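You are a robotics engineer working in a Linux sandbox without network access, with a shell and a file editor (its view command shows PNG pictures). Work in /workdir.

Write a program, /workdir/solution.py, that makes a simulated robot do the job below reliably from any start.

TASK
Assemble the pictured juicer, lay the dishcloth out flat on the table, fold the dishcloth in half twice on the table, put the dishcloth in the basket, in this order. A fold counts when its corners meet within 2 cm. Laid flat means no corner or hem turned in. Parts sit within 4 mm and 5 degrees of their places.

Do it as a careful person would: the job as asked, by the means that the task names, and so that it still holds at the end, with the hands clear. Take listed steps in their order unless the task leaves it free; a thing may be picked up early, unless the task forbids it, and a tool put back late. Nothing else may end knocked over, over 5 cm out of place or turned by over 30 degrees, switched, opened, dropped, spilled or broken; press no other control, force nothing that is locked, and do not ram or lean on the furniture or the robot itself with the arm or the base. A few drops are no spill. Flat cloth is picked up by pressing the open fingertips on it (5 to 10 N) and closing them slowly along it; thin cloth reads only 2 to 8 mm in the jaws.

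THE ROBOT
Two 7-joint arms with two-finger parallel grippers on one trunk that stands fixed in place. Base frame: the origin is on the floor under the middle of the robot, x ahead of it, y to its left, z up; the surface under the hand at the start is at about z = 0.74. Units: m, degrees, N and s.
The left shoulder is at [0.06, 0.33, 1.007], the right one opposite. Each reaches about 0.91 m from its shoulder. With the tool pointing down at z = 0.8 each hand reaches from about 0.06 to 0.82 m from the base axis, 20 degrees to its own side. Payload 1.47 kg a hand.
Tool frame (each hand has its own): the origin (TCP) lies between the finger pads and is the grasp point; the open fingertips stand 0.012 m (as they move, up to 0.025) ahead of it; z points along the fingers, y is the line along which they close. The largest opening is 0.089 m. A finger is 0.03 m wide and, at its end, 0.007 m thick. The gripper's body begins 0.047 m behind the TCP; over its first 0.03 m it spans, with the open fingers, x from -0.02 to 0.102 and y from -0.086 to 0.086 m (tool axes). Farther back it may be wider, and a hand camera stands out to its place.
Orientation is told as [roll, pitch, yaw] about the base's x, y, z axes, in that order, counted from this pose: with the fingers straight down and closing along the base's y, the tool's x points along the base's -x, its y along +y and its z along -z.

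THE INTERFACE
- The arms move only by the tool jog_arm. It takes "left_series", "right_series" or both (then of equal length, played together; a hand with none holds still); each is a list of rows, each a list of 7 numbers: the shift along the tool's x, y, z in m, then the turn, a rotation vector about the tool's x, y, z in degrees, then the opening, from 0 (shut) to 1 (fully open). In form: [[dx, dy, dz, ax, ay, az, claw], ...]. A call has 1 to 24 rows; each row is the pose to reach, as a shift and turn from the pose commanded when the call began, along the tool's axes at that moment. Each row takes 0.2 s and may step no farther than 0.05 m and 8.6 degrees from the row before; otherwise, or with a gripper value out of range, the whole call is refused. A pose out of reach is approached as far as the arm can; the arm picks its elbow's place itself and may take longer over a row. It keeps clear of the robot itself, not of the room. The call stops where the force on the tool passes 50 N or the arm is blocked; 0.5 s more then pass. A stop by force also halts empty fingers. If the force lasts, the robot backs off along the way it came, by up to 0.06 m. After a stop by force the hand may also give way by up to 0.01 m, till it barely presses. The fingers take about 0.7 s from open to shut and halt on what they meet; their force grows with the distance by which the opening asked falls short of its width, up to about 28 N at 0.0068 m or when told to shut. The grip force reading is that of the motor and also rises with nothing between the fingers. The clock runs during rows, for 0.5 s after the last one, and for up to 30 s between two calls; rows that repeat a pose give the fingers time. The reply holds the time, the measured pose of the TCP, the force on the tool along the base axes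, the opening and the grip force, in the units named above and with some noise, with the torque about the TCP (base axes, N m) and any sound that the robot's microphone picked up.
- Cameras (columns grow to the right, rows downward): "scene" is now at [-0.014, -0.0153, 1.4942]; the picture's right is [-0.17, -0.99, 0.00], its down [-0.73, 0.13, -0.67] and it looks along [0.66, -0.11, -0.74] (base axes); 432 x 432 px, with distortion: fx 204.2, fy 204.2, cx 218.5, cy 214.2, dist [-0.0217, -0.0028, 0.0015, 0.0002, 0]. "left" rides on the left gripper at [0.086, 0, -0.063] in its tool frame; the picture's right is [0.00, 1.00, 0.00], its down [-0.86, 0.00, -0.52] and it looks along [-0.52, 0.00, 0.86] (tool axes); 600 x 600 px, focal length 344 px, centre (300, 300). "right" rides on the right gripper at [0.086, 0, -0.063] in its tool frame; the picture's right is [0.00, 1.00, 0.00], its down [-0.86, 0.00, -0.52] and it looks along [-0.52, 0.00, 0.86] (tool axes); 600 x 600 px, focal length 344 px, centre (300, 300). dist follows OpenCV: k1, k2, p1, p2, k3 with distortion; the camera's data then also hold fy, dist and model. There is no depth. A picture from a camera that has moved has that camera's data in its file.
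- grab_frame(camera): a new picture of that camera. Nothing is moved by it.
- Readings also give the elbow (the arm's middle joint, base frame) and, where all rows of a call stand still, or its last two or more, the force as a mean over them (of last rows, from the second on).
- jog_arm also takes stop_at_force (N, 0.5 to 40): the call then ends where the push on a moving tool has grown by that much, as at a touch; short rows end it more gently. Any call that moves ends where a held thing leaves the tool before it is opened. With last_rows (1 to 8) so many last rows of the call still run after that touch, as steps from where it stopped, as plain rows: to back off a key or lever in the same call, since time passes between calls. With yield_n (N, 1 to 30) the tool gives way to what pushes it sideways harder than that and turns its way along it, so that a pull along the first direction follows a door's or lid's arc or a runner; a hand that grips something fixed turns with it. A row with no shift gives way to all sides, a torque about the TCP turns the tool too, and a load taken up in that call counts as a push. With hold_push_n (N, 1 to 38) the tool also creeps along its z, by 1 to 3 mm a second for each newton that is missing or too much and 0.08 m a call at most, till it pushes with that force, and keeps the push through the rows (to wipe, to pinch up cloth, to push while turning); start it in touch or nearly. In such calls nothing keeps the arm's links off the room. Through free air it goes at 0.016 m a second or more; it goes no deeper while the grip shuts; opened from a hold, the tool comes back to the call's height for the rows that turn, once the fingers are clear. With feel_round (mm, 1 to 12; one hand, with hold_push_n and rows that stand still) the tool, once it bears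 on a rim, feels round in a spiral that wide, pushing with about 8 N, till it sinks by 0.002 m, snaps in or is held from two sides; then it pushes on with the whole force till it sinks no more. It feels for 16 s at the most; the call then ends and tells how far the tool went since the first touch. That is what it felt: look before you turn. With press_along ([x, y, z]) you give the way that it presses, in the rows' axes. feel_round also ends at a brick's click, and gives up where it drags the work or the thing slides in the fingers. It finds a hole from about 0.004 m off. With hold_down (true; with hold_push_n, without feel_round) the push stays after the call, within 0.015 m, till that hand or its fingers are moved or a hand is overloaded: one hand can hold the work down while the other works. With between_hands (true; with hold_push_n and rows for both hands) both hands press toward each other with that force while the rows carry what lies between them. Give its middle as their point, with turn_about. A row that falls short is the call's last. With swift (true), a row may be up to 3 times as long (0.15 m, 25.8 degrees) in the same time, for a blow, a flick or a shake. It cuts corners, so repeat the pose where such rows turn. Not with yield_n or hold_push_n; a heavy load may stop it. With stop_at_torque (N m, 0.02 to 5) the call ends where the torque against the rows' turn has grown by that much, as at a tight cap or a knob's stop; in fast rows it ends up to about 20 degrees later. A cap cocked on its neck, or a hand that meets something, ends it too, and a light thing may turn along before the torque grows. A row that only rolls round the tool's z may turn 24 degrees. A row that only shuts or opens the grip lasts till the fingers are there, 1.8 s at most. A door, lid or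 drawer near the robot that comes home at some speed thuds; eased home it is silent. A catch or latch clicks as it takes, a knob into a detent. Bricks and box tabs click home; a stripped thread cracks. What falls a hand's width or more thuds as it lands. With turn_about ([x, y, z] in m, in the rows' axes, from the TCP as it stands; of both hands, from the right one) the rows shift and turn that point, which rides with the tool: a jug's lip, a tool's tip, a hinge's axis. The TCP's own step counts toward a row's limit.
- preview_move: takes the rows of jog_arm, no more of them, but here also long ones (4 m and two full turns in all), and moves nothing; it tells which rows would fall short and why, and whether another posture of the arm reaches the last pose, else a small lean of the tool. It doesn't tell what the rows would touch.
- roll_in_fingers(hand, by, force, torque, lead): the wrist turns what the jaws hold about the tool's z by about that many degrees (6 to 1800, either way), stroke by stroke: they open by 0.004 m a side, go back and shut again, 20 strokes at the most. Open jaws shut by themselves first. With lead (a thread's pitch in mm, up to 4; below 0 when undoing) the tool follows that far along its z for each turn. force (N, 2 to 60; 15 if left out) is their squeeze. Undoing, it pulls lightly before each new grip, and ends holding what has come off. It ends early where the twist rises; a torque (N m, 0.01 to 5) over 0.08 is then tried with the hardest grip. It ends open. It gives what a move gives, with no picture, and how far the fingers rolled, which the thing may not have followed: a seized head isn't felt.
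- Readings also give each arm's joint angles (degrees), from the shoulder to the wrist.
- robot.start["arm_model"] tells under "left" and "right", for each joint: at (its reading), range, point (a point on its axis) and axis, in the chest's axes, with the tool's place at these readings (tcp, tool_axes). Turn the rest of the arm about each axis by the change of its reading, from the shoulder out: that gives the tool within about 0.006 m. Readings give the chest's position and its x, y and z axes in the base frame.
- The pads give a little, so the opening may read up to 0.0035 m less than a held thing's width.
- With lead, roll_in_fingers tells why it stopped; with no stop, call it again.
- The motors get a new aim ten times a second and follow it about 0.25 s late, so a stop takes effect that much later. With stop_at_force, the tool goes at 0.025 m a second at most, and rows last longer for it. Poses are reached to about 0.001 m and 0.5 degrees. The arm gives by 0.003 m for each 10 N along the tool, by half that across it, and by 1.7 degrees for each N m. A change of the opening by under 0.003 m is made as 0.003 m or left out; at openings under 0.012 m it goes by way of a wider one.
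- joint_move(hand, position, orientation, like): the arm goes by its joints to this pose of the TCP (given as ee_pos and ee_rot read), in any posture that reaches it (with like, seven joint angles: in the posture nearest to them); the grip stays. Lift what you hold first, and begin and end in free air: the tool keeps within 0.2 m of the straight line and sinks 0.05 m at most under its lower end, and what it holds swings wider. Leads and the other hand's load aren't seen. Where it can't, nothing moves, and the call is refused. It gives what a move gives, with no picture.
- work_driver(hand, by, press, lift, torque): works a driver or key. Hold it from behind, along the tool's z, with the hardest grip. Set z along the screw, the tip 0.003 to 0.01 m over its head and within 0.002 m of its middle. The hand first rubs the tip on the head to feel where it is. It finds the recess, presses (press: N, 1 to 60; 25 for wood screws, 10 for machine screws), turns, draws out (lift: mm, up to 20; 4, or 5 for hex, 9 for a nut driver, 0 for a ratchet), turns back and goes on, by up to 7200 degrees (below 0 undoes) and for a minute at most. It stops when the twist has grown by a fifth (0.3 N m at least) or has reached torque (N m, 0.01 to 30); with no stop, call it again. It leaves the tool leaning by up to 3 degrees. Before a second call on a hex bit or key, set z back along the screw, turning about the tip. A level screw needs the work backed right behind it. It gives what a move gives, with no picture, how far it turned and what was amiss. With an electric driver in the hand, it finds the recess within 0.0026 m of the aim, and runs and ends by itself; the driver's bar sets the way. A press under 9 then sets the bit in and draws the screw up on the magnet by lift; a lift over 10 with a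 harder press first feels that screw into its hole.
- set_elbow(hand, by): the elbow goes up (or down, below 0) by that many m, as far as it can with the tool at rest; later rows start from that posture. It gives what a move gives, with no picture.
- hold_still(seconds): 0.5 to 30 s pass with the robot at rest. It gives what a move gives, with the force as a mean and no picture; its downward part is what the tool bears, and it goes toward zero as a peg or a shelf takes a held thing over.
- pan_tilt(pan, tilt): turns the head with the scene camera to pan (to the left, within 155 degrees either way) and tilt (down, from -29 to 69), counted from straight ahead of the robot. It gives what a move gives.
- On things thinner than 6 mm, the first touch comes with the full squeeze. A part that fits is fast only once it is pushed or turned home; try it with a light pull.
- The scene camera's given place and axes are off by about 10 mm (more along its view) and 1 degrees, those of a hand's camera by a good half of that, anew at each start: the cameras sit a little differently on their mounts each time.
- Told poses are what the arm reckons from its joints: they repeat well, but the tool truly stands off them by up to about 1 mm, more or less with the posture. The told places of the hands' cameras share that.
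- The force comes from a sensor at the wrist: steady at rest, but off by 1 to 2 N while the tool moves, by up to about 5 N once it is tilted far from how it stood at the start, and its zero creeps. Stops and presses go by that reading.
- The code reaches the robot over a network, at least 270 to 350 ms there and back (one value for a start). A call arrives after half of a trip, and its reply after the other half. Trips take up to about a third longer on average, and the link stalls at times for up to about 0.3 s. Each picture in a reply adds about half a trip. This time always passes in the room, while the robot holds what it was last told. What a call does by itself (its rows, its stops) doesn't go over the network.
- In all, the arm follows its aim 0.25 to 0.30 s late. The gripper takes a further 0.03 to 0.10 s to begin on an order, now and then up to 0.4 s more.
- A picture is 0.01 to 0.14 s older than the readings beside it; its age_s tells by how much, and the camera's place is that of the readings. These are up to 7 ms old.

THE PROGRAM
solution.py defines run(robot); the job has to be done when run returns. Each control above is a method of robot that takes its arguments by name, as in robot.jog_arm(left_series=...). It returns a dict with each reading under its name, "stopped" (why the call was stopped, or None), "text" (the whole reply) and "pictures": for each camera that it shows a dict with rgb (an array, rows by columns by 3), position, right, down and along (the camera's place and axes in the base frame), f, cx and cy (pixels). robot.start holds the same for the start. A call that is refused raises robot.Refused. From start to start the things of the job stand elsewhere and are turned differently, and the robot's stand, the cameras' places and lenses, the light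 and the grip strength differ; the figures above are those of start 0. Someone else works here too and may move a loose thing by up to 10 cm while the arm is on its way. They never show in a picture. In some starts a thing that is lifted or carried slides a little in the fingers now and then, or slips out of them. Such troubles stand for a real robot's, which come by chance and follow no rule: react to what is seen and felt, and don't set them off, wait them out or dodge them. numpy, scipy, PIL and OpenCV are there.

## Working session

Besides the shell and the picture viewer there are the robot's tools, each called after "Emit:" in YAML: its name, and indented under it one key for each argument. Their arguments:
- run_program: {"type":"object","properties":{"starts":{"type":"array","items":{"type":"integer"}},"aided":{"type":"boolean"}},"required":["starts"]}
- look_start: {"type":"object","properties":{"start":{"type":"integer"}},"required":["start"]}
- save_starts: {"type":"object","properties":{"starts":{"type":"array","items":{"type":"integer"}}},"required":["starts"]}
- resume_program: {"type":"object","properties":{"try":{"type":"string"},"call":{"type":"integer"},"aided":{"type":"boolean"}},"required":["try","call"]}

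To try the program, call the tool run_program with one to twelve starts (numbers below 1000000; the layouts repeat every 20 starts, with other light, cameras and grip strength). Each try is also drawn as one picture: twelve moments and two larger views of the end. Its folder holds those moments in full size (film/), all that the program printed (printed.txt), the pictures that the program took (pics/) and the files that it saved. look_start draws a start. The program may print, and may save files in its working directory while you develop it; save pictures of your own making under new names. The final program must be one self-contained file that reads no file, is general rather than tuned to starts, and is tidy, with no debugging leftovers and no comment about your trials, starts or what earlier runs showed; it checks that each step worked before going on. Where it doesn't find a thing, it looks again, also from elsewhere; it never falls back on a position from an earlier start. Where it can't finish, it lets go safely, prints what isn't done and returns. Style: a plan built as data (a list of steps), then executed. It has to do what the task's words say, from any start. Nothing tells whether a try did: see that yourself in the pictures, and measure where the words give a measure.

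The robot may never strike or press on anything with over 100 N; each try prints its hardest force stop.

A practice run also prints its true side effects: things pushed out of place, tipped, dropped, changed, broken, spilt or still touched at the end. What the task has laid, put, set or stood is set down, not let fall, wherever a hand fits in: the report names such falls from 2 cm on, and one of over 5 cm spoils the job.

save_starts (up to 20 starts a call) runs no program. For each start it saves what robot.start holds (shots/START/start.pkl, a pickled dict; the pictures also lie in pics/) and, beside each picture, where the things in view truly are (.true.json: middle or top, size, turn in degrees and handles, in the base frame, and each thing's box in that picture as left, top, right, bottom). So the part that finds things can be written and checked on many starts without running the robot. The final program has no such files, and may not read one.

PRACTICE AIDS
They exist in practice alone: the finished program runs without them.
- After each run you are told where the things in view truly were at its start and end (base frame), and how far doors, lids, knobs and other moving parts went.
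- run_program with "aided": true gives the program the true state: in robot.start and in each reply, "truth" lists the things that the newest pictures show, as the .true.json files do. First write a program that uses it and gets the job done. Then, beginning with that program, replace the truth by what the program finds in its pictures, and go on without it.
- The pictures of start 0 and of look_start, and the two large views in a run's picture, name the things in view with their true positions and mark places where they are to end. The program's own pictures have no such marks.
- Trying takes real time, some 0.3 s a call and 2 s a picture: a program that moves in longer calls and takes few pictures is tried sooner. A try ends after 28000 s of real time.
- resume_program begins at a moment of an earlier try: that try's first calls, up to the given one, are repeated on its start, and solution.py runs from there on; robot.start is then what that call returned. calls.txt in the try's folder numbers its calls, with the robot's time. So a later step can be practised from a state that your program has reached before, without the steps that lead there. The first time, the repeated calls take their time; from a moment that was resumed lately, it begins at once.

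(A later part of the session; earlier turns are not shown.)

```bash
cd /workdir && sed -n 1,380p src/e_cloth.py
```

```text
# ---------------------------------------------------------------- handling the cloth

PINCH_OPENING = 0.042
PINCH_FORCE = 8
PINCH_PITCHES = (0, 6, -6, 12, -12, 18, -18)
HEM_DEPTH = -0.005
TOP_LAYER_DEPTH = 0.014
CORNER_INSETS = (0.011, 0.024, 0.04, 0.055)
JUICER_SHAPE = ((0.095, TABLE + 0.11), (0.068, TABLE + 0.15), (0.03, TABLE + 0.18))
SHELF_FRONT = 0.27
HANG_HEIGHT = TABLE + 0.39
CLEAR_OF_ARMS = 0.25
TRAILS = {"left": ((0.15, -0.27), (0.15, -0.03)), "right": ((0.15, -0.43), (0.15, -0.03))}
RIDGE_INSET = 0.016
RIDGE_RISE = ((-0.03, 0.056), (-0.06, 0.104), (-0.09, 0.136), (-0.12, 0.147))
RIDGE_FALL = ((-0.075, 0.13), (-0.035, 0.102), (-0.005, 0.065), (0.015, 0.028), (0.025, 0.012))
SLIDE_OPENING = 0.05
SLIDE_INSET = 0.095
KINK_INSET = 0.07
BESIDE_BASE = -0.518
STOW_ASIDES = (0.022, 0.012)
OVERHANG = 0.027
SCOOP_LEAN = 45
SCOOP_PATH = ((-0.06, 0.03), (-0.06, -0.04), (-0.007, -0.04), (-0.006, 0.0))
STOW_LEANS = (4, 22)
STOW_PLACE = 0.74
STOW_YAW = -100
RIM_OPENING = 0.034
ROUNDS = 30


@dataclass(frozen=True)
class Pinch:
    """The open hand's pose on the cloth, and how it shifts as the fingers shut."""
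    tool: np.ndarray
    draw: np.ndarray


def hem_pinch(hem, inward, yaw, depth, lean, pitch):
    """A pinch that draws the outer finger in from `depth` inside a hem, at a yaw near the given one."""
    yaw += wrap(bearing(across(inward)) - yaw, 180)
    tool = tips_at(hem + (depth + PINCH_OPENING / 2) * inward, TABLE + FINGER_WIDTH / 2 * abs(toward(pitch)[1]),
                   yaw, pitch * toward(yaw) + lean * inward, PINCH_OPENING)
    return Pinch(tool, PINCH_OPENING / 2 * inward)


def tips_of(tool, opening=0.0):
    """A tool's pose, moved to the middle between its fingertips."""
    return tool + np.r_[tip_ahead(opening) * axes_of(tool)[:, 2], 0, 0, 0]


def laying_curve(drop, room, power=1.4):
    """How far back and how high a hand passes so that hanging cloth comes to lie behind it.

    What `room` there is beyond the cloth's `drop` goes into drawing it along, first and last.
    """
    angles, last = np.linspace(0, math.pi / 2, 15), np.clip((room - drop) / 2, 0, 0.025)
    run = min(room, drop)
    curve = np.c_[last + run * (1 - np.sin(angles) ** (2 / power)), (drop - 0.02) * np.cos(angles) ** (2 / power)]
    return np.vstack([(room, curve[0, 1]), curve, (0, 0)])


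class Cloth:
    """The dishcloth, its basket, and both hands' work on them."""

    def __init__(self, body, juicer):
        self.body, self.juicer = body, juicer
        self.outline = self.basket = self.basket_home = self.edge = self.end = None
        self.pinches, self.tried, self.perch, self.depth = {}, [], 0.0, HEM_DEPTH
        self.rounds, self.asides = iter(range(ROUNDS)), None

    # Looking

    def search(self):
        """Find the cloth, the basket and the table's near right corner from high above."""
        self.body.park("left")
        views = survey(self.body, "right", CLOTH_SURVEY)
        self.basket = find_basket(views, (0.75, -0.3), (0.22, 0.25))
        self.basket_home = self.basket_home or self.basket
        self.edge, self.end = table_corner(views)
        log("table", self.edge, self.end)
        self.outline = Outline(views, (0.45, -0.3), step=0.002)

    def views_of(self, xy, *stations):
        """Pictures by the right hand from stations (shift, slant), with the left hand out of the way."""
        if self.body.aim["left"][1] < 0.3:
            self.body.park("left")
        tools = [viewpoint(np.r_[xy + shift, TABLE], 0.46, 180, slant) for shift, slant in stations]
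        return self.body.survey("right", map(self.body.arms["right"].nearest, tools))

    def look(self):
        """Measure the cloth's outline from two sides; look farther afield if it is not to be seen."""
        for _ in range(3):
            views = self.views_of(self.outline.centre, ((-0.1, -0.08), 15), ((-0.1, 0.08), 31))
            try:
                self.outline = Outline(views, self.outline.centre)
            except Trouble:
                self.search()
                continue
            log("look", SPY.outline(self.outline))
            if self.outline.whole:
                return self.outline
        raise Trouble("the dishcloth is not to be seen as a whole")

    def corner_below(self, hand, corner):
        """A corner as the hovering hand sees it."""
        seen = Outline([self.body.look(hand)], corner.place, half=0.1).same_as(corner)
        log("below", hand, corner.place, seen is not corner and (seen.place, round(seen.quality, 2)), SPY.cloth())
        return seen

    # Pinching

    def clearance(self, tool, opening):
        """The hand's distance from the juicer, the basket's wall and the shelf at the table's end."""
        points = hand_points(tool, opening)
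        radial = np.linalg.norm(points[:, :2] - self.juicer.seen[STAND].foot[:2], axis=1)
        gaps = [np.maximum(radial - radius, points[:, 2] - top) for radius, top in JUICER_SHAPE]
        gaps.append(np.maximum(abs(self.basket.distance(points[:, :2]) + 0.008) - 0.008,
                               points[:, 2] - BASKET_RIM - 0.005))
        gaps.append(np.maximum(points[:, 1] - self.end + 0.01, self.edge + SHELF_FRONT - points[:, 0]))
        return float(np.min(gaps))

    def plan_corner(self, hand, corner, yaw, deeper=0.0, lean=2):
        """A pinch with room and reach on that side of a corner which runs along the yaw, or None."""
        arm = self.body.arms[hand]
        hem, side = sorted((corner.onward, corner.backward), key=lambda way: -abs(way @ toward(yaw)))
        inward = across(hem) * np.sign(across(hem) @ side)
        for extra, inset, pitch in itertools.product((0, 0.01, 0.02), CORNER_INSETS, PINCH_PITCHES):
            if pitch * toward(yaw) @ hem > 0:
                inset += 0.01  # The fingertips touch with that edge alone which is next to the corner.
            pinch = hem_pinch(corner.place + inset * hem, inward, yaw, self.depth + deeper + extra, lean, pitch)
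            if (not arm.strain(pinch.tool) and not arm.strain(shifted(pinch.tool, z=0.08))
                    and self.clearance(pinch.tool, PINCH_OPENING) > 0.004 and self.body.reaches(hand, pinch.tool)):
                return pinch
        return None

    def hover(self, hand, tool, opening=PINCH_OPENING, elbow_out=0.0):
        body, level = self.body, self.juicer.level()
        above = body.arms[hand].nearest(at_height(tool, level + 0.05))
        if elbow_out and body.arms[hand].solve(above, elbow_out=elbow_out) is not None:
            body.swing(hand, above, elbow_out)
        body.travel(hand, shifted(tool, z=0.08), level, opening)

    def pinch(self, pinches):
        """Press the open fingertips on the cloth and shut them slowly; tell whether they all hold it."""
        body, shares = self.body, np.r_[np.zeros(7), np.linspace(0, 1, 12)]
        self.pinches.update(pinches)
        body.follow({hand: [shifted(pinch.tool, z=0.04), shifted(pinch.tool, z=0.012)]
                     for hand, pinch in pinches.items()}, step=0.02)
        body.follow({hand: [np.r_[shifted(body.aim[hand], share * pinch.draw), (1 - share) * PINCH_OPENING]
                            for share in shares] for hand, pinch in pinches.items()},
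                    wait=2, hold_push_n=PINCH_FORCE, press_along=(-UP @ axes_of(body.aim[min(pinches)])).tolist())
        self.perch = max(body.tool(hand)[2] - pinch.tool[2] for hand, pinch in pinches.items())
        for _ in range(2):
            if not body.follow({hand: [np.r_[shifted(pinch.tool, pinch.draw, 0.012), 0]]
                                for hand, pinch in pinches.items()}, wait=1):
                break
        log("pinched", [(hand, body.width(hand)) for hand in pinches], SPY.cloth())
        if all(map(self.holds, pinches)):
            return True
        body.follow({hand: [np.r_[body.aim[hand], PINCH_OPENING]] for hand in pinches}, wait=3)
        body.follow({hand: [shifted(pinch.tool, z=0.08)] for hand, pinch in pinches.items()})
        return False

    def holds(self, hand):
        return self.body.opening[hand] == 0 and 0.0007 < self.body.width(hand) < 0.02

    def take_corner(self, hand, corner, yaw, elbow_out=0.0):
        """Look at a corner from close by and pinch it; try deeper, or leaning if a finger rested on a ridge."""
        self.hover(hand, self.plan_corner(hand, corner, yaw).tool, elbow_out=elbow_out)
        deeper, lean = 0.0, 2
        for _ in range(3):
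            corner = self.corner_below(hand, corner)
            pinch = self.plan_corner(hand, corner, yaw, deeper, lean)
            if not pinch:
                break
            if self.pinch({hand: pinch}):
                return
            if self.perch > 0.004:
                lean = min(lean + math.degrees(self.perch / PINCH_OPENING), 16)
            else:
                deeper, lean = deeper + 0.007, 2
        raise Trouble(f"the {hand} hand has not got hold of the dishcloth")

    # Carrying

    def tips(self, hand):
        return tips_of(self.body.aim[hand])

    def holding_pose(self, hand, tips):
        return self.body.arms[hand].leaning(tips[:2], tips[2], tips[5], tips[3:5])

    def carry(self, ways, **options):
        """Lead the fingertips that hold the cloth through poses."""
        tools = {hand: [self.holding_pose(hand, tips) for tips in way] for hand, way in ways.items()}
        self.body.follow(tools, **options)
        stopped = str(self.body.reading["stopped"])
        if not all(map(self.holds, ways)) or "left the tool" in stopped:
            raise Trouble("the dishcloth has slipped from a hand")
        miss = max(length(self.body.tool(hand)[:3] - way[-1][:3]) for hand, way in tools.items())
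        if "blocked" in stopped or "passed its limit" in stopped or (miss > 0.03 and "stop_at_force" not in options):
            raise Trouble("a hand is held up with the dishcloth")

    def hem_ways(self, span, lines):
        """Both hands' ways as they hold a hem along lines (x, y, z, direction).

        Where one hand is behind the other, they lean apart.
        """
        ways = {"left": [], "right": []}
        for *middle, z, direction in lines:
            apart = ramp(direction, -90, -20) * ramp(z, TABLE + 0.06, TABLE + 0.28)
            near, far = (middle + side * span / 2 * toward(direction) for side in (-1, 1))
            ways["left"].append(pose(near, z, direction + 180, (0, -60 * apart * ramp(-near[1], 0.02, 0.35))))
            ways["right"].append(pose(far, z, direction + 180, (15 * apart, 30 * apart)))
        return ways

    def smooth_out(self, outwards):
        """Let go by pressing on the table and pushing the hem outward with the leading finger."""
        body, shares = self.body, np.r_[np.zeros(4), np.linspace(0, 1, 12)]
        body.follow({hand: [np.r_[shifted(body.aim[hand], opening / 2 * way), opening]
                            for opening in shares * PINCH_OPENING] for hand, way in outwards.items()},
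                    wait=1, hold_push_n=4)
        body.follow({hand: [shifted(body.aim[hand], z=0.06)] for hand in outwards}, step=0.015)
        log("released", SPY.cloth())

    def let_go(self, ways, opening, stroke=0.0):
        """Open with the trailing finger still, so that what was held tips over, and stroke that flat."""
        body, shifts = self.body, (opening / 2, opening / 2 + stroke)
        body.follow({hand: [np.r_[shifted(body.aim[hand], shift * way), opening] for shift in shifts]
                     for hand, way in ways.items()}, step=0.004)
        body.follow({hand: [shifted(body.aim[hand], z=0.06)] for hand in ways}, step=0.02)
        log("released", SPY.cloth())

    def outward(self, hand):
        """Where the side of the hand is that was outside the hem as it pinched."""
        pinch = self.pinches[hand]
        return -toward(bearing(pinch.draw) + self.body.aim[hand][5] - pinch.tool[5])

    def put_down(self):
        """Trail what a hand still holds onto the table, and let go of it."""
        body, keeper = self.body, next(filter(self.holds, reversed(HANDS)), None)
        for hand in HANDS:
            if hand != keeper:
                body.grip(hand, max(body.opening[hand], PINCH_OPENING))
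                body.park(hand)
        if keeper:
            if self.tips(keeper)[2] > TABLE + 0.1:
                self.trail(keeper)
            self.lead(keeper, pose(self.tips(keeper), TABLE + 0.008, body.aim[keeper][5]))
            body.grip(keeper, PINCH_OPENING)
            body.move(keeper, shifted(body.aim[keeper], z=0.06), step=0.02)
        log("released", SPY.cloth())

    def recover(self):
        """Let go of the cloth and see how it lies; if it hangs over the table's edge, slide it back first."""
        self.put_down()
        if self.look().points[:, 0].min() < self.edge - 0.016 and self.outline.centre[1] < self.lane()[0][1] + 0.07:
            tail, head = self.outline.ends(toward(180))
            self.slide(head, unit(head - tail), head + (0.025, 0), unit(head - tail))
            self.look()

    def lead(self, hand, *way):
        """Lead one hand's fingertips through poses, or as near to them as it gets."""
        self.body.move(hand, *(self.body.arms[hand].nearest(self.holding_pose(hand, tips)) for tips in way), step=0.03)

    def trail(self, hand):
        """Draw the cloth that hangs from one hand out on the table."""
        start, end = (self.place() + shift for shift in TRAILS[hand])
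        yaw, way = self.body.aim[hand][5], unit(end - start)
        self.lead(hand, *(pose(end - back * way, TABLE + 0.008 + up, yaw)
                          for back, up in laying_curve(0.4, length(end - start))))

    # Spreading

    def place(self):
        """The near left corner of the place where the cloth is to lie."""
        return np.array([max(self.edge + 0.012, CLEAR_OF_ARMS), min(self.juicer.seen[STAND].foot[1] - 0.125, -0.04)])

    def can_take(self, hem):
        """Whether both hands reach their spots, with the left one clear of the right arm."""
        yaw = bearing(hem.left.place - hem.right.place)
        left, right = (spot.place - self.body.arms["right"].points[0, :2] for spot in (hem.left, hem.right))
        return (length(left) > 0.2 and left @ across(unit(right)) > 0.055
                and self.plan_corner("left", hem.left, yaw) and self.plan_corner("right", hem.right, yaw))

    def best_hem(self, short=False):
        """The two spots that most surely share a hem, or a short one, and that the hands can take; or None."""
        choices = []
        for hem, merit in self.outline.likely_hems():
            merit *= not (short and hem.long)
            places, apart = np.r_[hem.left.place, hem.right.place], length(hem.left.place - hem.right.place)
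            merit *= hem.left.quality * hem.right.quality * ramp(apart, 0.19, 0.22) * ramp(apart, 0.415, 0.402)
            choices.append((merit * 0.5 ** sum(length(places - each) < 0.06 for each in self.tried), hem))
        for merit, hem in sorted(choices, key=lambda choice: -choice[0]):
            if merit > 0.02 and self.can_take(hem):
                log("side", round(merit, 3), hem.left.place, hem.left.sense, hem.right.place, hem.right.sense, hem.share, hem.long)
                self.tried.append(np.r_[hem.left.place, hem.right.place])
                return hem
        return None

    def span(self):
        return length(self.tips("right")[:3] - self.tips("left")[:3])

    def tension(self):
        """How hard the hem pulls the hands together."""
        self.body.reading = self.body.robot.hold_still(seconds=0.5)
        return (self.body.force("left") - self.body.force("right")) @ unit(
            self.tips("right")[:3] - self.tips("left")[:3]) / 2

    def hang(self, direction):
        """Lift the cloth by both hands and draw its hem taut; tell how far apart they are."""
        line, span = np.r_[self.place() + (0.17, -0.12), HANG_HEIGHT, direction], min(self.span() - 0.01, 0.3)
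        gaps = self.basket.distance(self.outline.points)
        away = 0.06 * (gaps.min() < 0.01) * unit(self.outline.points[gaps.argmin()] - self.basket.centre)
        self.carry({hand: [at_height(shifted(self.tips(hand), away), TABLE + up) for up in (0.03, 0.1)] + way
                    for hand, way in self.hem_ways(span, [line]).items()}, step=0.03, wait=3)
        slack = self.tension()
        log("hung", span, slack, SPY.cloth())
        for _ in range(5):
            self.carry(self.hem_ways(0.42, [line]), stop_at_force=3, step=0.01)
            pull = self.tension() - slack
            log("stretched", self.span(), pull, SPY.cloth())
            if pull > 1 or self.span() > 0.41:
                break
        return self.span() - pull / 600 - 0.002

    def laying_ways(self, span, end, way, drop, room, skew):
        """Ways that lay the hanging cloth down toward an end line, from as far back as the left hand reaches.

        The right hand may begin farther back than the left one, by up to `skew`.
        """
        for lack in np.arange(0, 0.2, 0.01):
            run, twist = room - lack + min(lack, skew) / 2, math.degrees(math.asin(min(lack, skew) / span))
            lines = [end + np.r_[-back * way, up, -twist * back / run] for back, up in laying_curve(drop, run)]
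            ways = self.hem_ways(span, [lines[0] + (0, 0, 0.04, 0), *lines])
            if not self.body.arms["left"].strain(self.holding_pose("left", ways["left"][0])):
                break
        log("room", room, lack, twist, end)
        return ways

    def ways_inward(self, span, share, flap):
        """Ways that lay the cloth in its place, by a long hem that ends on the near side."""
        wide, deep = CLOTH_SIZE
        end = np.r_[self.place() + (flap, -span / 2 - share * (wide - span)), TABLE + 0.008, -90]
        return self.laying_ways(span, end, toward(180), deep - flap, deep + 0.05, 0.0)

    def ways_leftward(self, span, share, flap):
        """Ways that lay the cloth by a short hem, which ends as far left as the juicer leaves room for the hands."""
        wide, deep = CLOTH_SIZE
        x = max(self.edge - 0.02, CLEAR_OF_ARMS) + span / 2 + share * (deep - span)
        for y in self.place()[1] - np.arange(0, 0.035, 0.01):
            ways = self.hem_ways(span, [(x, y - PINCH_OPENING / 2, TABLE + 0.008, 0)])
            tools = [self.holding_pose(hand, way[0]) for hand, way in ways.items()]
            if all(self.clearance(tool, PINCH_OPENING) > 0.008 for tool in tools):
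                break
        return self.laying_ways(span, np.array([x, y - flap, TABLE + 0.008, 0]), toward(90), wide - flap,
                                min(wide + 0.05, y - flap - self.end - 0.1), 0.45 * span)

    def shake_out(self, hem):
        """Take the cloth by two spots of a hem, let it hang and lay it down again."""
        direction = bearing(hem.right.place - hem.left.place)
        crowded = direction > -70 or not hem.long
        self.take_corner("right", hem.right, direction + 180, elbow_out=0.18 * crowded)
        if crowded:
            tips = self.tips("right")
            self.carry({"right": [pose(tips, TABLE + 0.03, tips[5], (0, 30 * ramp(tips[1] - self.end, 0.1, 0.25)))]})
        self.take_corner("left", hem.left, direction + 180)
        span, flap = self.hang(np.clip(direction, -90, -20)), PINCH_OPENING + self.depth
        long = hem.long or span > 0.31
        way = toward(180 if long else 90)
        ways = (self.ways_inward if long else self.ways_leftward)(span, hem.share, flap)
        self.carry({hand: way[:1] for hand, way in ways.items()}, step=0.03, wait=4)
        log("over", SPY.cloth())
        self.carry({hand: way[1:] for hand, way in ways.items()}, step=0.045)
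        log("laid", SPY.cloth())
        if long and self.outward("right") @ way < 0:
            self.let_go(dict.fromkeys(HANDS, way), PINCH_OPENING, flap + 0.016)
        else:
```

```bash
cd /workdir && sed -n 380,710p src/e_cloth.py
```

```text
        else:
            self.smooth_out(dict.fromkeys(HANDS, way))

    def draw_out(self):
        """Lift the cloth with the right hand, by a corner if one can be had, and trail it onto the table."""
        for corner in sorted(self.outline.corners, key=lambda corner: -corner.quality):
            yaw = 180 + wrap(bearing(corner.onward), 180)
            if self.plan_corner("right", corner, yaw):
                log("draw", corner.place)
                with suppress(Trouble):
                    self.take_corner("right", corner, yaw)
            if self.holds("right"):
                self.carry({"right": [at_height(self.tips("right"), HANG_HEIGHT)]}, step=0.03)
                return self.put_down()
        raise Trouble("no corner of the dishcloth can be taken")

    def look_at_basket(self):
        """Measure where the basket stands; tell the views."""
        views = self.views_of(self.basket.centre, ((0, -0.08), -10), ((0, 0.08), -15))
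        self.basket = find_basket(views, self.basket.centre, 0.13)
        return views

    def move_basket(self, goal):
        """Take the basket by its near rim, clear of the cloth, and slide it until it is seen in a new place."""
        body = self.body
        for _ in range(3):
            if length(self.basket.centre - goal.centre) < 0.014 and abs(self.basket.yaw - goal.yaw) < 7:
                return
            log("nudge", goal)
            aside = max((0, 0.04, -0.04, 0.08, -0.08), key=lambda aside: min(
                0.04, np.linalg.norm(self.outline.points - self.basket.near_rim(aside), axis=1).min()))
            ends = [pose(each.near_rim(aside), BASKET_RIM - 0.014, each.yaw + 180) for each in (self.basket, goal)]
            lean = max((self.holding_pose("right", tips)[3:5] for tips in ends), key=length)
            start, end = (tips_at(tips, tips[2], tips[5], lean) for tips in ends)
            self.hover("right", start, RIM_OPENING)
            if not body.move("right", shifted(start, z=0.03), start, stop_at_force=6):
                body.grip("right", 0, rows=4)
                log("rim", body.width("right"))
                body.move("right", *np.linspace(start, end, 9), step=0.006)
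                body.grip("right", RIM_OPENING, rows=3)
            body.move("right", shifted(body.aim["right"], z=0.06))
            self.look_at_basket()

    def make_room(self):
        """Look at the basket, and slide it back as far as it stands where the cloth is to be worked."""
        self.look_at_basket()
        lack = max(self.place()[0] + CLOTH_SIZE[1] + 0.04, self.edge + CLOTH_SIZE[0] + 0.012) - self.basket.front()
        if lack > 0.014:
            self.move_basket(replace(self.basket, centre=self.basket.centre + (lack + 0.004, 0)))

    def iron(self, spot, way):
        """Hold the cloth down at a spot with one finger, and stroke it some way with the other."""
        tools = [tips_at(spot, TABLE + 0.001, bearing(way) + side) for side in (90, 270)]
        for tool in sorted(tools, key=lambda tool: abs(self.body.arms["right"].roll(tool))):
            stroked = shifted(tool, PINCH_OPENING / 2 * way)
            if (min(self.clearance(tool, 0.0), self.clearance(stroked, PINCH_OPENING)) > 0.004
                    and self.body.reaches("right", tool, stroked)):
                self.hover("right", tool, 0.0)
                self.body.move("right", shifted(tool, z=0.008), step=0.02)
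                return self.smooth_out({"right": way})

    def is_flat(self):
        """Whether the cloth was last seen flat, and where the hands can fold it."""
        outline, middle = self.outline, self.place() + CLOTH_SIZE[::-1] / (2, -2)
        return (outline.fills(CLOTH_SIZE, 0.0095, 0.011, 0.0088) and outline.points[:, 0].min() > self.edge - 0.012
                and abs(outline.askew) < 20 and length(outline.centre - middle) < 0.08 and self.ridge_pinches())

    def iron_corners(self):
        """If the cloth lies flat but for curled corners, stroke those outward and look again."""
        if self.outline.fills(CLOTH_SIZE, 0.012, 0.011, 0.03) and self.outline.curls():
            for corner, way, cut in self.outline.curls():
                log("iron", corner, cut)
                self.iron(corner - min(2 * cut + 0.014, 0.05) * way, way)
            self.look()

    def choose_hem(self, count, remedy):
        """The far long hem if it lies open: laid down at the near side, it is turned over and can be stroked flat."""
        hem = not remedy and self.outline.far_hem(0.03 + 0.012 * ((count + 2) % 3))
        log("far", remedy, hem and (hem.left.place, hem.right.place, hem.share, bool(self.can_take(hem))))
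        return hem if hem and self.can_take(hem) else self.best_hem(short=remedy == "short hem")

    def spread(self):
        """Shake the cloth out until it is seen to lie flat.

        Where a round gets nowhere, the next takes the top layer of a cloth that lies double, or a short hem
        of one that lies nearly open.  When it comes to that again, the cloth is drawn out by one corner.
        """
        remedies, last = [], 0.0
        for count in self.rounds:
            self.look()
            if self.is_in_basket():
                self.draw_out()
                self.look()
            self.make_room()
            self.iron_corners()
            if self.is_flat():
                return
            openness, remedy = self.outline.openness, None
            if abs(openness - last) < 0.05 and openness < 0.94:
                remedy = "top layer" if openness < 0.7 else "short hem"
                remedies.append(remedy)
            last = 0.0 if remedy else openness
            self.depth = TOP_LAYER_DEPTH if remedy == "top layer" else HEM_DEPTH
            hem = (not remedy or remedies.count(remedy) % 2) and self.choose_hem(count, remedy)
            try:
                self.shake_out(hem) if hem else self.draw_out()
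            except Trouble:
                log("SLIP", sys.exc_info()[1])
                self.put_down()
        raise Trouble("the dishcloth does not lie flat")

    # Folding

    def ridge_pinches(self):
        """Pinches at both ends of the flat cloth's middle line; none unless there is room for them."""
        left, right = self.outline.ends(toward(-90))
        along = unit(right - left)
        tools = {hand: tips_at(spot, TABLE, bearing(-along), opening=PINCH_OPENING)
                 for hand, spot in (("right", right - RIDGE_INSET * along), ("left", left + RIDGE_INSET * along))}
        if all(self.clearance(tool, PINCH_OPENING) > 0.004 and self.body.reaches(hand, tool)
               for hand, tool in tools.items()):
            return {hand: Pinch(tool, np.zeros(2)) for hand, tool in tools.items()}
        return {}

    def fold_lengthwise(self):
        """Pinch up the middle line with both hands, let the halves hang and lay them down together."""
        pinches = self.ridge_pinches()
        yaw = pinches["right"].tool[5]
        away = toward(yaw - 90)
        for hand, pinch in pinches.items():
            self.hover(hand, pinch.tool)
            if not self.outline.shows_in(self.body.look(hand)):
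                raise Trouble("the dishcloth has moved")
        if not self.pinch(pinches):
            raise Trouble("the hands have not got hold of the dishcloth")
        for path, step, wait in ((RIDGE_RISE, 0.02, 5), (RIDGE_FALL, 0.0495, 1)):
            self.carry({hand: [pose(pinch.tool[:2] + out * away, TABLE + up, yaw) for out, up in path]
                        for hand, pinch in pinches.items()}, step=step, wait=wait)
            log("ridge", SPY.cloth())
        self.let_go(dict.fromkeys(HANDS, away), 0.03, 0.026)
        self.look()
        if not self.is_strip():
            raise Trouble("the corners of the first fold do not meet")

    def is_strip(self):
        """Whether the cloth was last seen neatly folded once, lying either way."""
        measures = np.array([CLOTH_SIZE / (1, 2), (0.018, 0.014), (0.012, 0.009)])
        return self.outline.fills(*measures, 0.024) or self.outline.fills(*measures[:, ::-1], 0.024)

    def slide(self, end, way, goal, goal_way, inset=SLIDE_INSET):
        """Press on the folded cloth behind an end that points some way, and lead that end to a goal."""
        body, path = self.body, []
        start, stop = end - inset * way, goal - inset * goal_way
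        twist = wrap(bearing(goal_way) - bearing(way))
        tool = tips_at(start, TABLE + 0.004, 90 + wrap(bearing(goal_way), 180) - twist, opening=SLIDE_OPENING)
        self.hover("right", tool, SLIDE_OPENING)
        if not self.outline.shows_in(body.look("right")):
            raise Trouble("the dishcloth has moved")
        for share in np.linspace(0, 1, 9)[1:]:
            place = start + share * (stop - start)
            rim = place + (self.outline.points - start) @ turn(-share * twist * UP)[:2, :2]
            back = sum(self.basket.distance(rim - (each, 0)).min() < 0.003 for each in np.arange(10) * 0.003) * 0.003
            path.append(pose(place - start - (back, 0), 0, share * twist))
        body.move("right", shifted(tool, z=0.008), step=0.02)
        body.move("right", body.aim["right"], wait=9, hold_push_n=4)
        body.move("right", *(body.aim["right"] + shift for shift in path), step=0.012, hold_push_n=4)
        body.move("right", shifted(body.aim["right"], z=0.06))
        log("slid", SPY.cloth())

    def lane(self):
        """Where the folded cloth is to meet the table's edge, beside the base, and the way that it runs from there."""
        brink = np.array([self.edge, max(BESIDE_BASE - 0.022, self.end + 0.083)])
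        return brink, unit((CLOTH_SIZE[0], max(brink[1], self.end + 0.11) - brink[1]))

    def is_in_lane(self):
        """Whether the strip was last seen straight, with one end at the table's edge."""
        if not self.outline.fills(CLOTH_SIZE[::-1] / (2, 1), 0.016, 0.012, 0.024):
            return False
        (tail, head), (brink, way) = self.outline.ends(toward(180)), self.lane()
        return length(head - brink) < 0.05 and unit(tail - head) @ way > 0.98

    def strip_ends(self, brink):
        """The middles of the strip's ends and the ways that they point, the one next to a place first."""
        corners = sorted((corner.place for corner in self.outline.quad), key=lambda corner: length(corner - brink))
        for first, second in (corners[:2], corners[2:]):
            middle, way = (first + second) / 2, across(unit(first - second))
            yield middle, way * np.sign(way @ (middle - np.mean(corners, 0)))

    def turn_to_edge(self):
        """Lead the strip's right end to the table's edge, and then its other end straight behind that.

        A kink that is left is drawn out by the end at the edge.
        """
        brink, way = self.lane()
        if length(self.outline.sides[0]) > CLOTH_SIZE[1] or length(self.outline.ends(-way)[1] - brink) > 0.05:
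            tail, head = self.outline.ends(toward(-90) if length(self.outline.sides[0]) > CLOTH_SIZE[1] else -way)
            self.slide(head, unit(head - tail), brink - 0.018 * way, -way)
            self.outline.centre = brink + (CLOTH_SIZE[0] / 2, 0.03)
            self.look()
        for count in range(6):
            near, far = self.strip_ends(brink)
            if count % 2 and -near[1] @ way < 0.985:
                log("kink", near)
                self.slide(*near, brink - 0.018 * way, -way, KINK_INSET)
            else:
                self.slide(*far, brink + (CLOTH_SIZE[0] - 0.012) * way, way)
            self.look()
            if self.is_in_lane():
                return
        raise Trouble("the dishcloth does not lie straight at the table's edge")

    def jut_out(self):
        """Pull the near end over the table's edge, in the lane if it is far off that; tell where the ends are then."""
        (tail, head), (brink, onward) = self.outline.ends(toward(180)), self.lane()
        way = unit(head - tail)
        meets = head + way * (self.edge - head[0]) / way[0]
        if -0.03 < meets[1] - brink[1] < 0.012 and -way @ onward > 0.98:
            brink, onward = meets, -way
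        log("jut", tail, head, meets, brink)
        self.slide(head, way, brink - OVERHANG * onward, -onward)
        return brink + (length(head - tail) - OVERHANG) * onward, brink - OVERHANG * onward

    def scoop(self, tail, head):
        """Take the end that juts out between the fingers, from below and above; tell how deep they hold it."""
        body, inward = self.body, unit(tail - head)
        brink = head + inward * (self.edge - head[0]) / inward[0]

        def jaws(low, opening):
            onward, up = low + opening / 2 * toward(SCOOP_LEAN)
            return np.r_[tips_at(brink + onward * inward, TABLE + up, bearing(inward) + 90, SCOOP_LEAN * inward,
                                 opening), opening]

        way = [jaws(low, 0.085) for low in SCOOP_PATH]
        body.travel("right", way[0][:6], TABLE + 0.16, 0.085)
        SPY.snap()
        if body.move("right", *way[1:], step=0.012):
            body.move("right", *way[1::-1], step=0.012)
            raise Trouble("the right hand is held up at the table's edge")
        body.move("right", *(jaws(SCOOP_PATH[-1], opening) for opening in np.linspace(0.085, 0, 10)), wait=3)
        log("scooped", body.width("right"), SPY.cloth())
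        SPY.snap()
        if not self.holds("right"):
            raise Trouble("the right hand has not got hold of the dishcloth")
        return length(brink - head) + SCOOP_PATH[-1][0]

    def fold_across(self):
        """Take one end at the table's edge and lay it over onto the other."""
        tail, head = self.jut_out()
        depth, inward = self.scoop(tail, head), unit(tail - head)
        start = self.tips("right")
        end = pose(tail - (depth + 0.003) * inward, TABLE + 0.01, start[5], -15 * inward)
        self.carry({"right": [shifted(start + share * (end - start), z=0.12 * math.sin(share * math.pi) ** 0.8)
                              for share in (1 - np.cos(np.linspace(0, 3.14, 15)[1:])) / 2]}, step=0.02, wait=1)
        log("over", SPY.cloth())
        SPY.snap()
        self.let_go({"right": inward}, PINCH_OPENING)
        SPY.snap()
        self.outline.centre, self.asides = (3 * tail + head) / 4, iter(STOW_ASIDES)
        self.look()
        if not self.is_packet():
            raise Trouble("the corners of the second fold do not meet")

    def is_packet(self):
        """Whether the cloth was last seen neatly folded twice, and clear of the basket."""
        return (self.outline.fills(CLOTH_SIZE[::-1] / 2, (0.014, 0.016), (0.014, 0.009), 0.02)
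                and self.basket.distance(self.outline.points).min() > 0)

    # Stowing

    def basket_way(self, depth, aside):
        """Poses that trail the hanging cloth over the basket's left end, pitched no more than the reach needs.

        The fingers lean toward the cloth's free end, so that its layers are bent little and keep together.
        """
        drop, arm = CLOTH_SIZE[0] / 2 - depth, self.body.arms["right"]
        for pitch in range(0, 27, 3):
            lengthwise, way = (toward(self.basket.yaw + angle) for angle in (0, 0.55 * pitch))
            end = self.basket.centre + (0.08 - depth) * lengthwise - aside * across(way) - (pitch / 2000, 0)
            hang = drop * toward(pitch)[0] + CLOTH_SIZE[1] / 4 * toward(pitch)[1]
            poses = [pose(end - back * way, BASKET_FLOOR + 0.015 + up, bearing(way) + 270,
                          pitch * across(way) - np.interp(up, (0, 0.13), STOW_LEANS) * lengthwise)
                     for back, up in laying_curve(hang + 0.004, 0.2)]
            if not any(arm.strain(tips_at(tips, tips[2], tips[5], tips[3:5])) for tips in poses[9:]):
                break
        log("basket way", pitch, 1)
        return [shifted(poses[0], -0.035 * way, 0.045), shifted(poses[0], -0.035 * way), *poses], way

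    def fetch_basket(self):
        """Look at the basket, and draw it near and straight enough for the hand to work in it."""
        self.look_at_basket()
        x, y = self.basket.centre
        self.move_basket(Basket(np.array([min(x, STOW_PLACE), y]), min(self.basket.yaw, STOW_YAW)))

    def return_basket(self):
        """Slide the basket back to where it belongs."""
        home = self.basket_home
        self.move_basket(home)
        if length(self.basket.centre - home.centre) > 0.04 or abs(self.basket.yaw - home.yaw) > 24:
            raise Trouble("the basket does not stand in its place")

    def stow(self):
        """Take the folded cloth by its creased end and lay it in the basket, trailing it over the rim."""
        tail, head = self.jut_out()
        self.fetch_basket()
        aside = np.clip(BESIDE_BASE - head[1], 0, next(self.asides, 0.0))
        log("aside", aside, STOW_LEANS)
        laying, way = self.basket_way(self.scoop(tail + (0, aside), head + (0, aside)), aside)
        start, rise = self.tips("right"), laying[0][2] - TABLE
        lifting = [pose(start[:2] + (back, 0), start[2] + up, start[5], start[3:5] * (1 - up / rise))
                   for back, up in laying_curve(rise, 0.13)[::-1]]
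        self.carry({"right": [*lifting, laying[0]]}, step=0.02, wait=3)
        log("over", SPY.cloth())
        SPY.snap()
        self.carry({"right": laying[1:]}, step=0.03)
        log("laid", SPY.cloth())
        SPY.snap()
        self.let_go({"right": way}, 0.03, 0.01)
        SPY.snap()
        self.outline = Outline(self.look_at_basket(), self.basket.centre, z=BASKET_FLOOR + 0.003)
        log("look", SPY.outline(self.outline))
        log("stowed", self.basket.distance(self.outline.points).max())
        if not self.is_in_basket():
            raise Trouble("the dishcloth is not in the basket")
        if not self.outline.fills(CLOTH_SIZE / 2, 0.0125, 0.0125, 0.0145):
            raise Trouble("the dishcloth has not kept its folds")

    def is_in_basket(self):
        return self.basket.distance(self.outline.points).max() < 0.01
```

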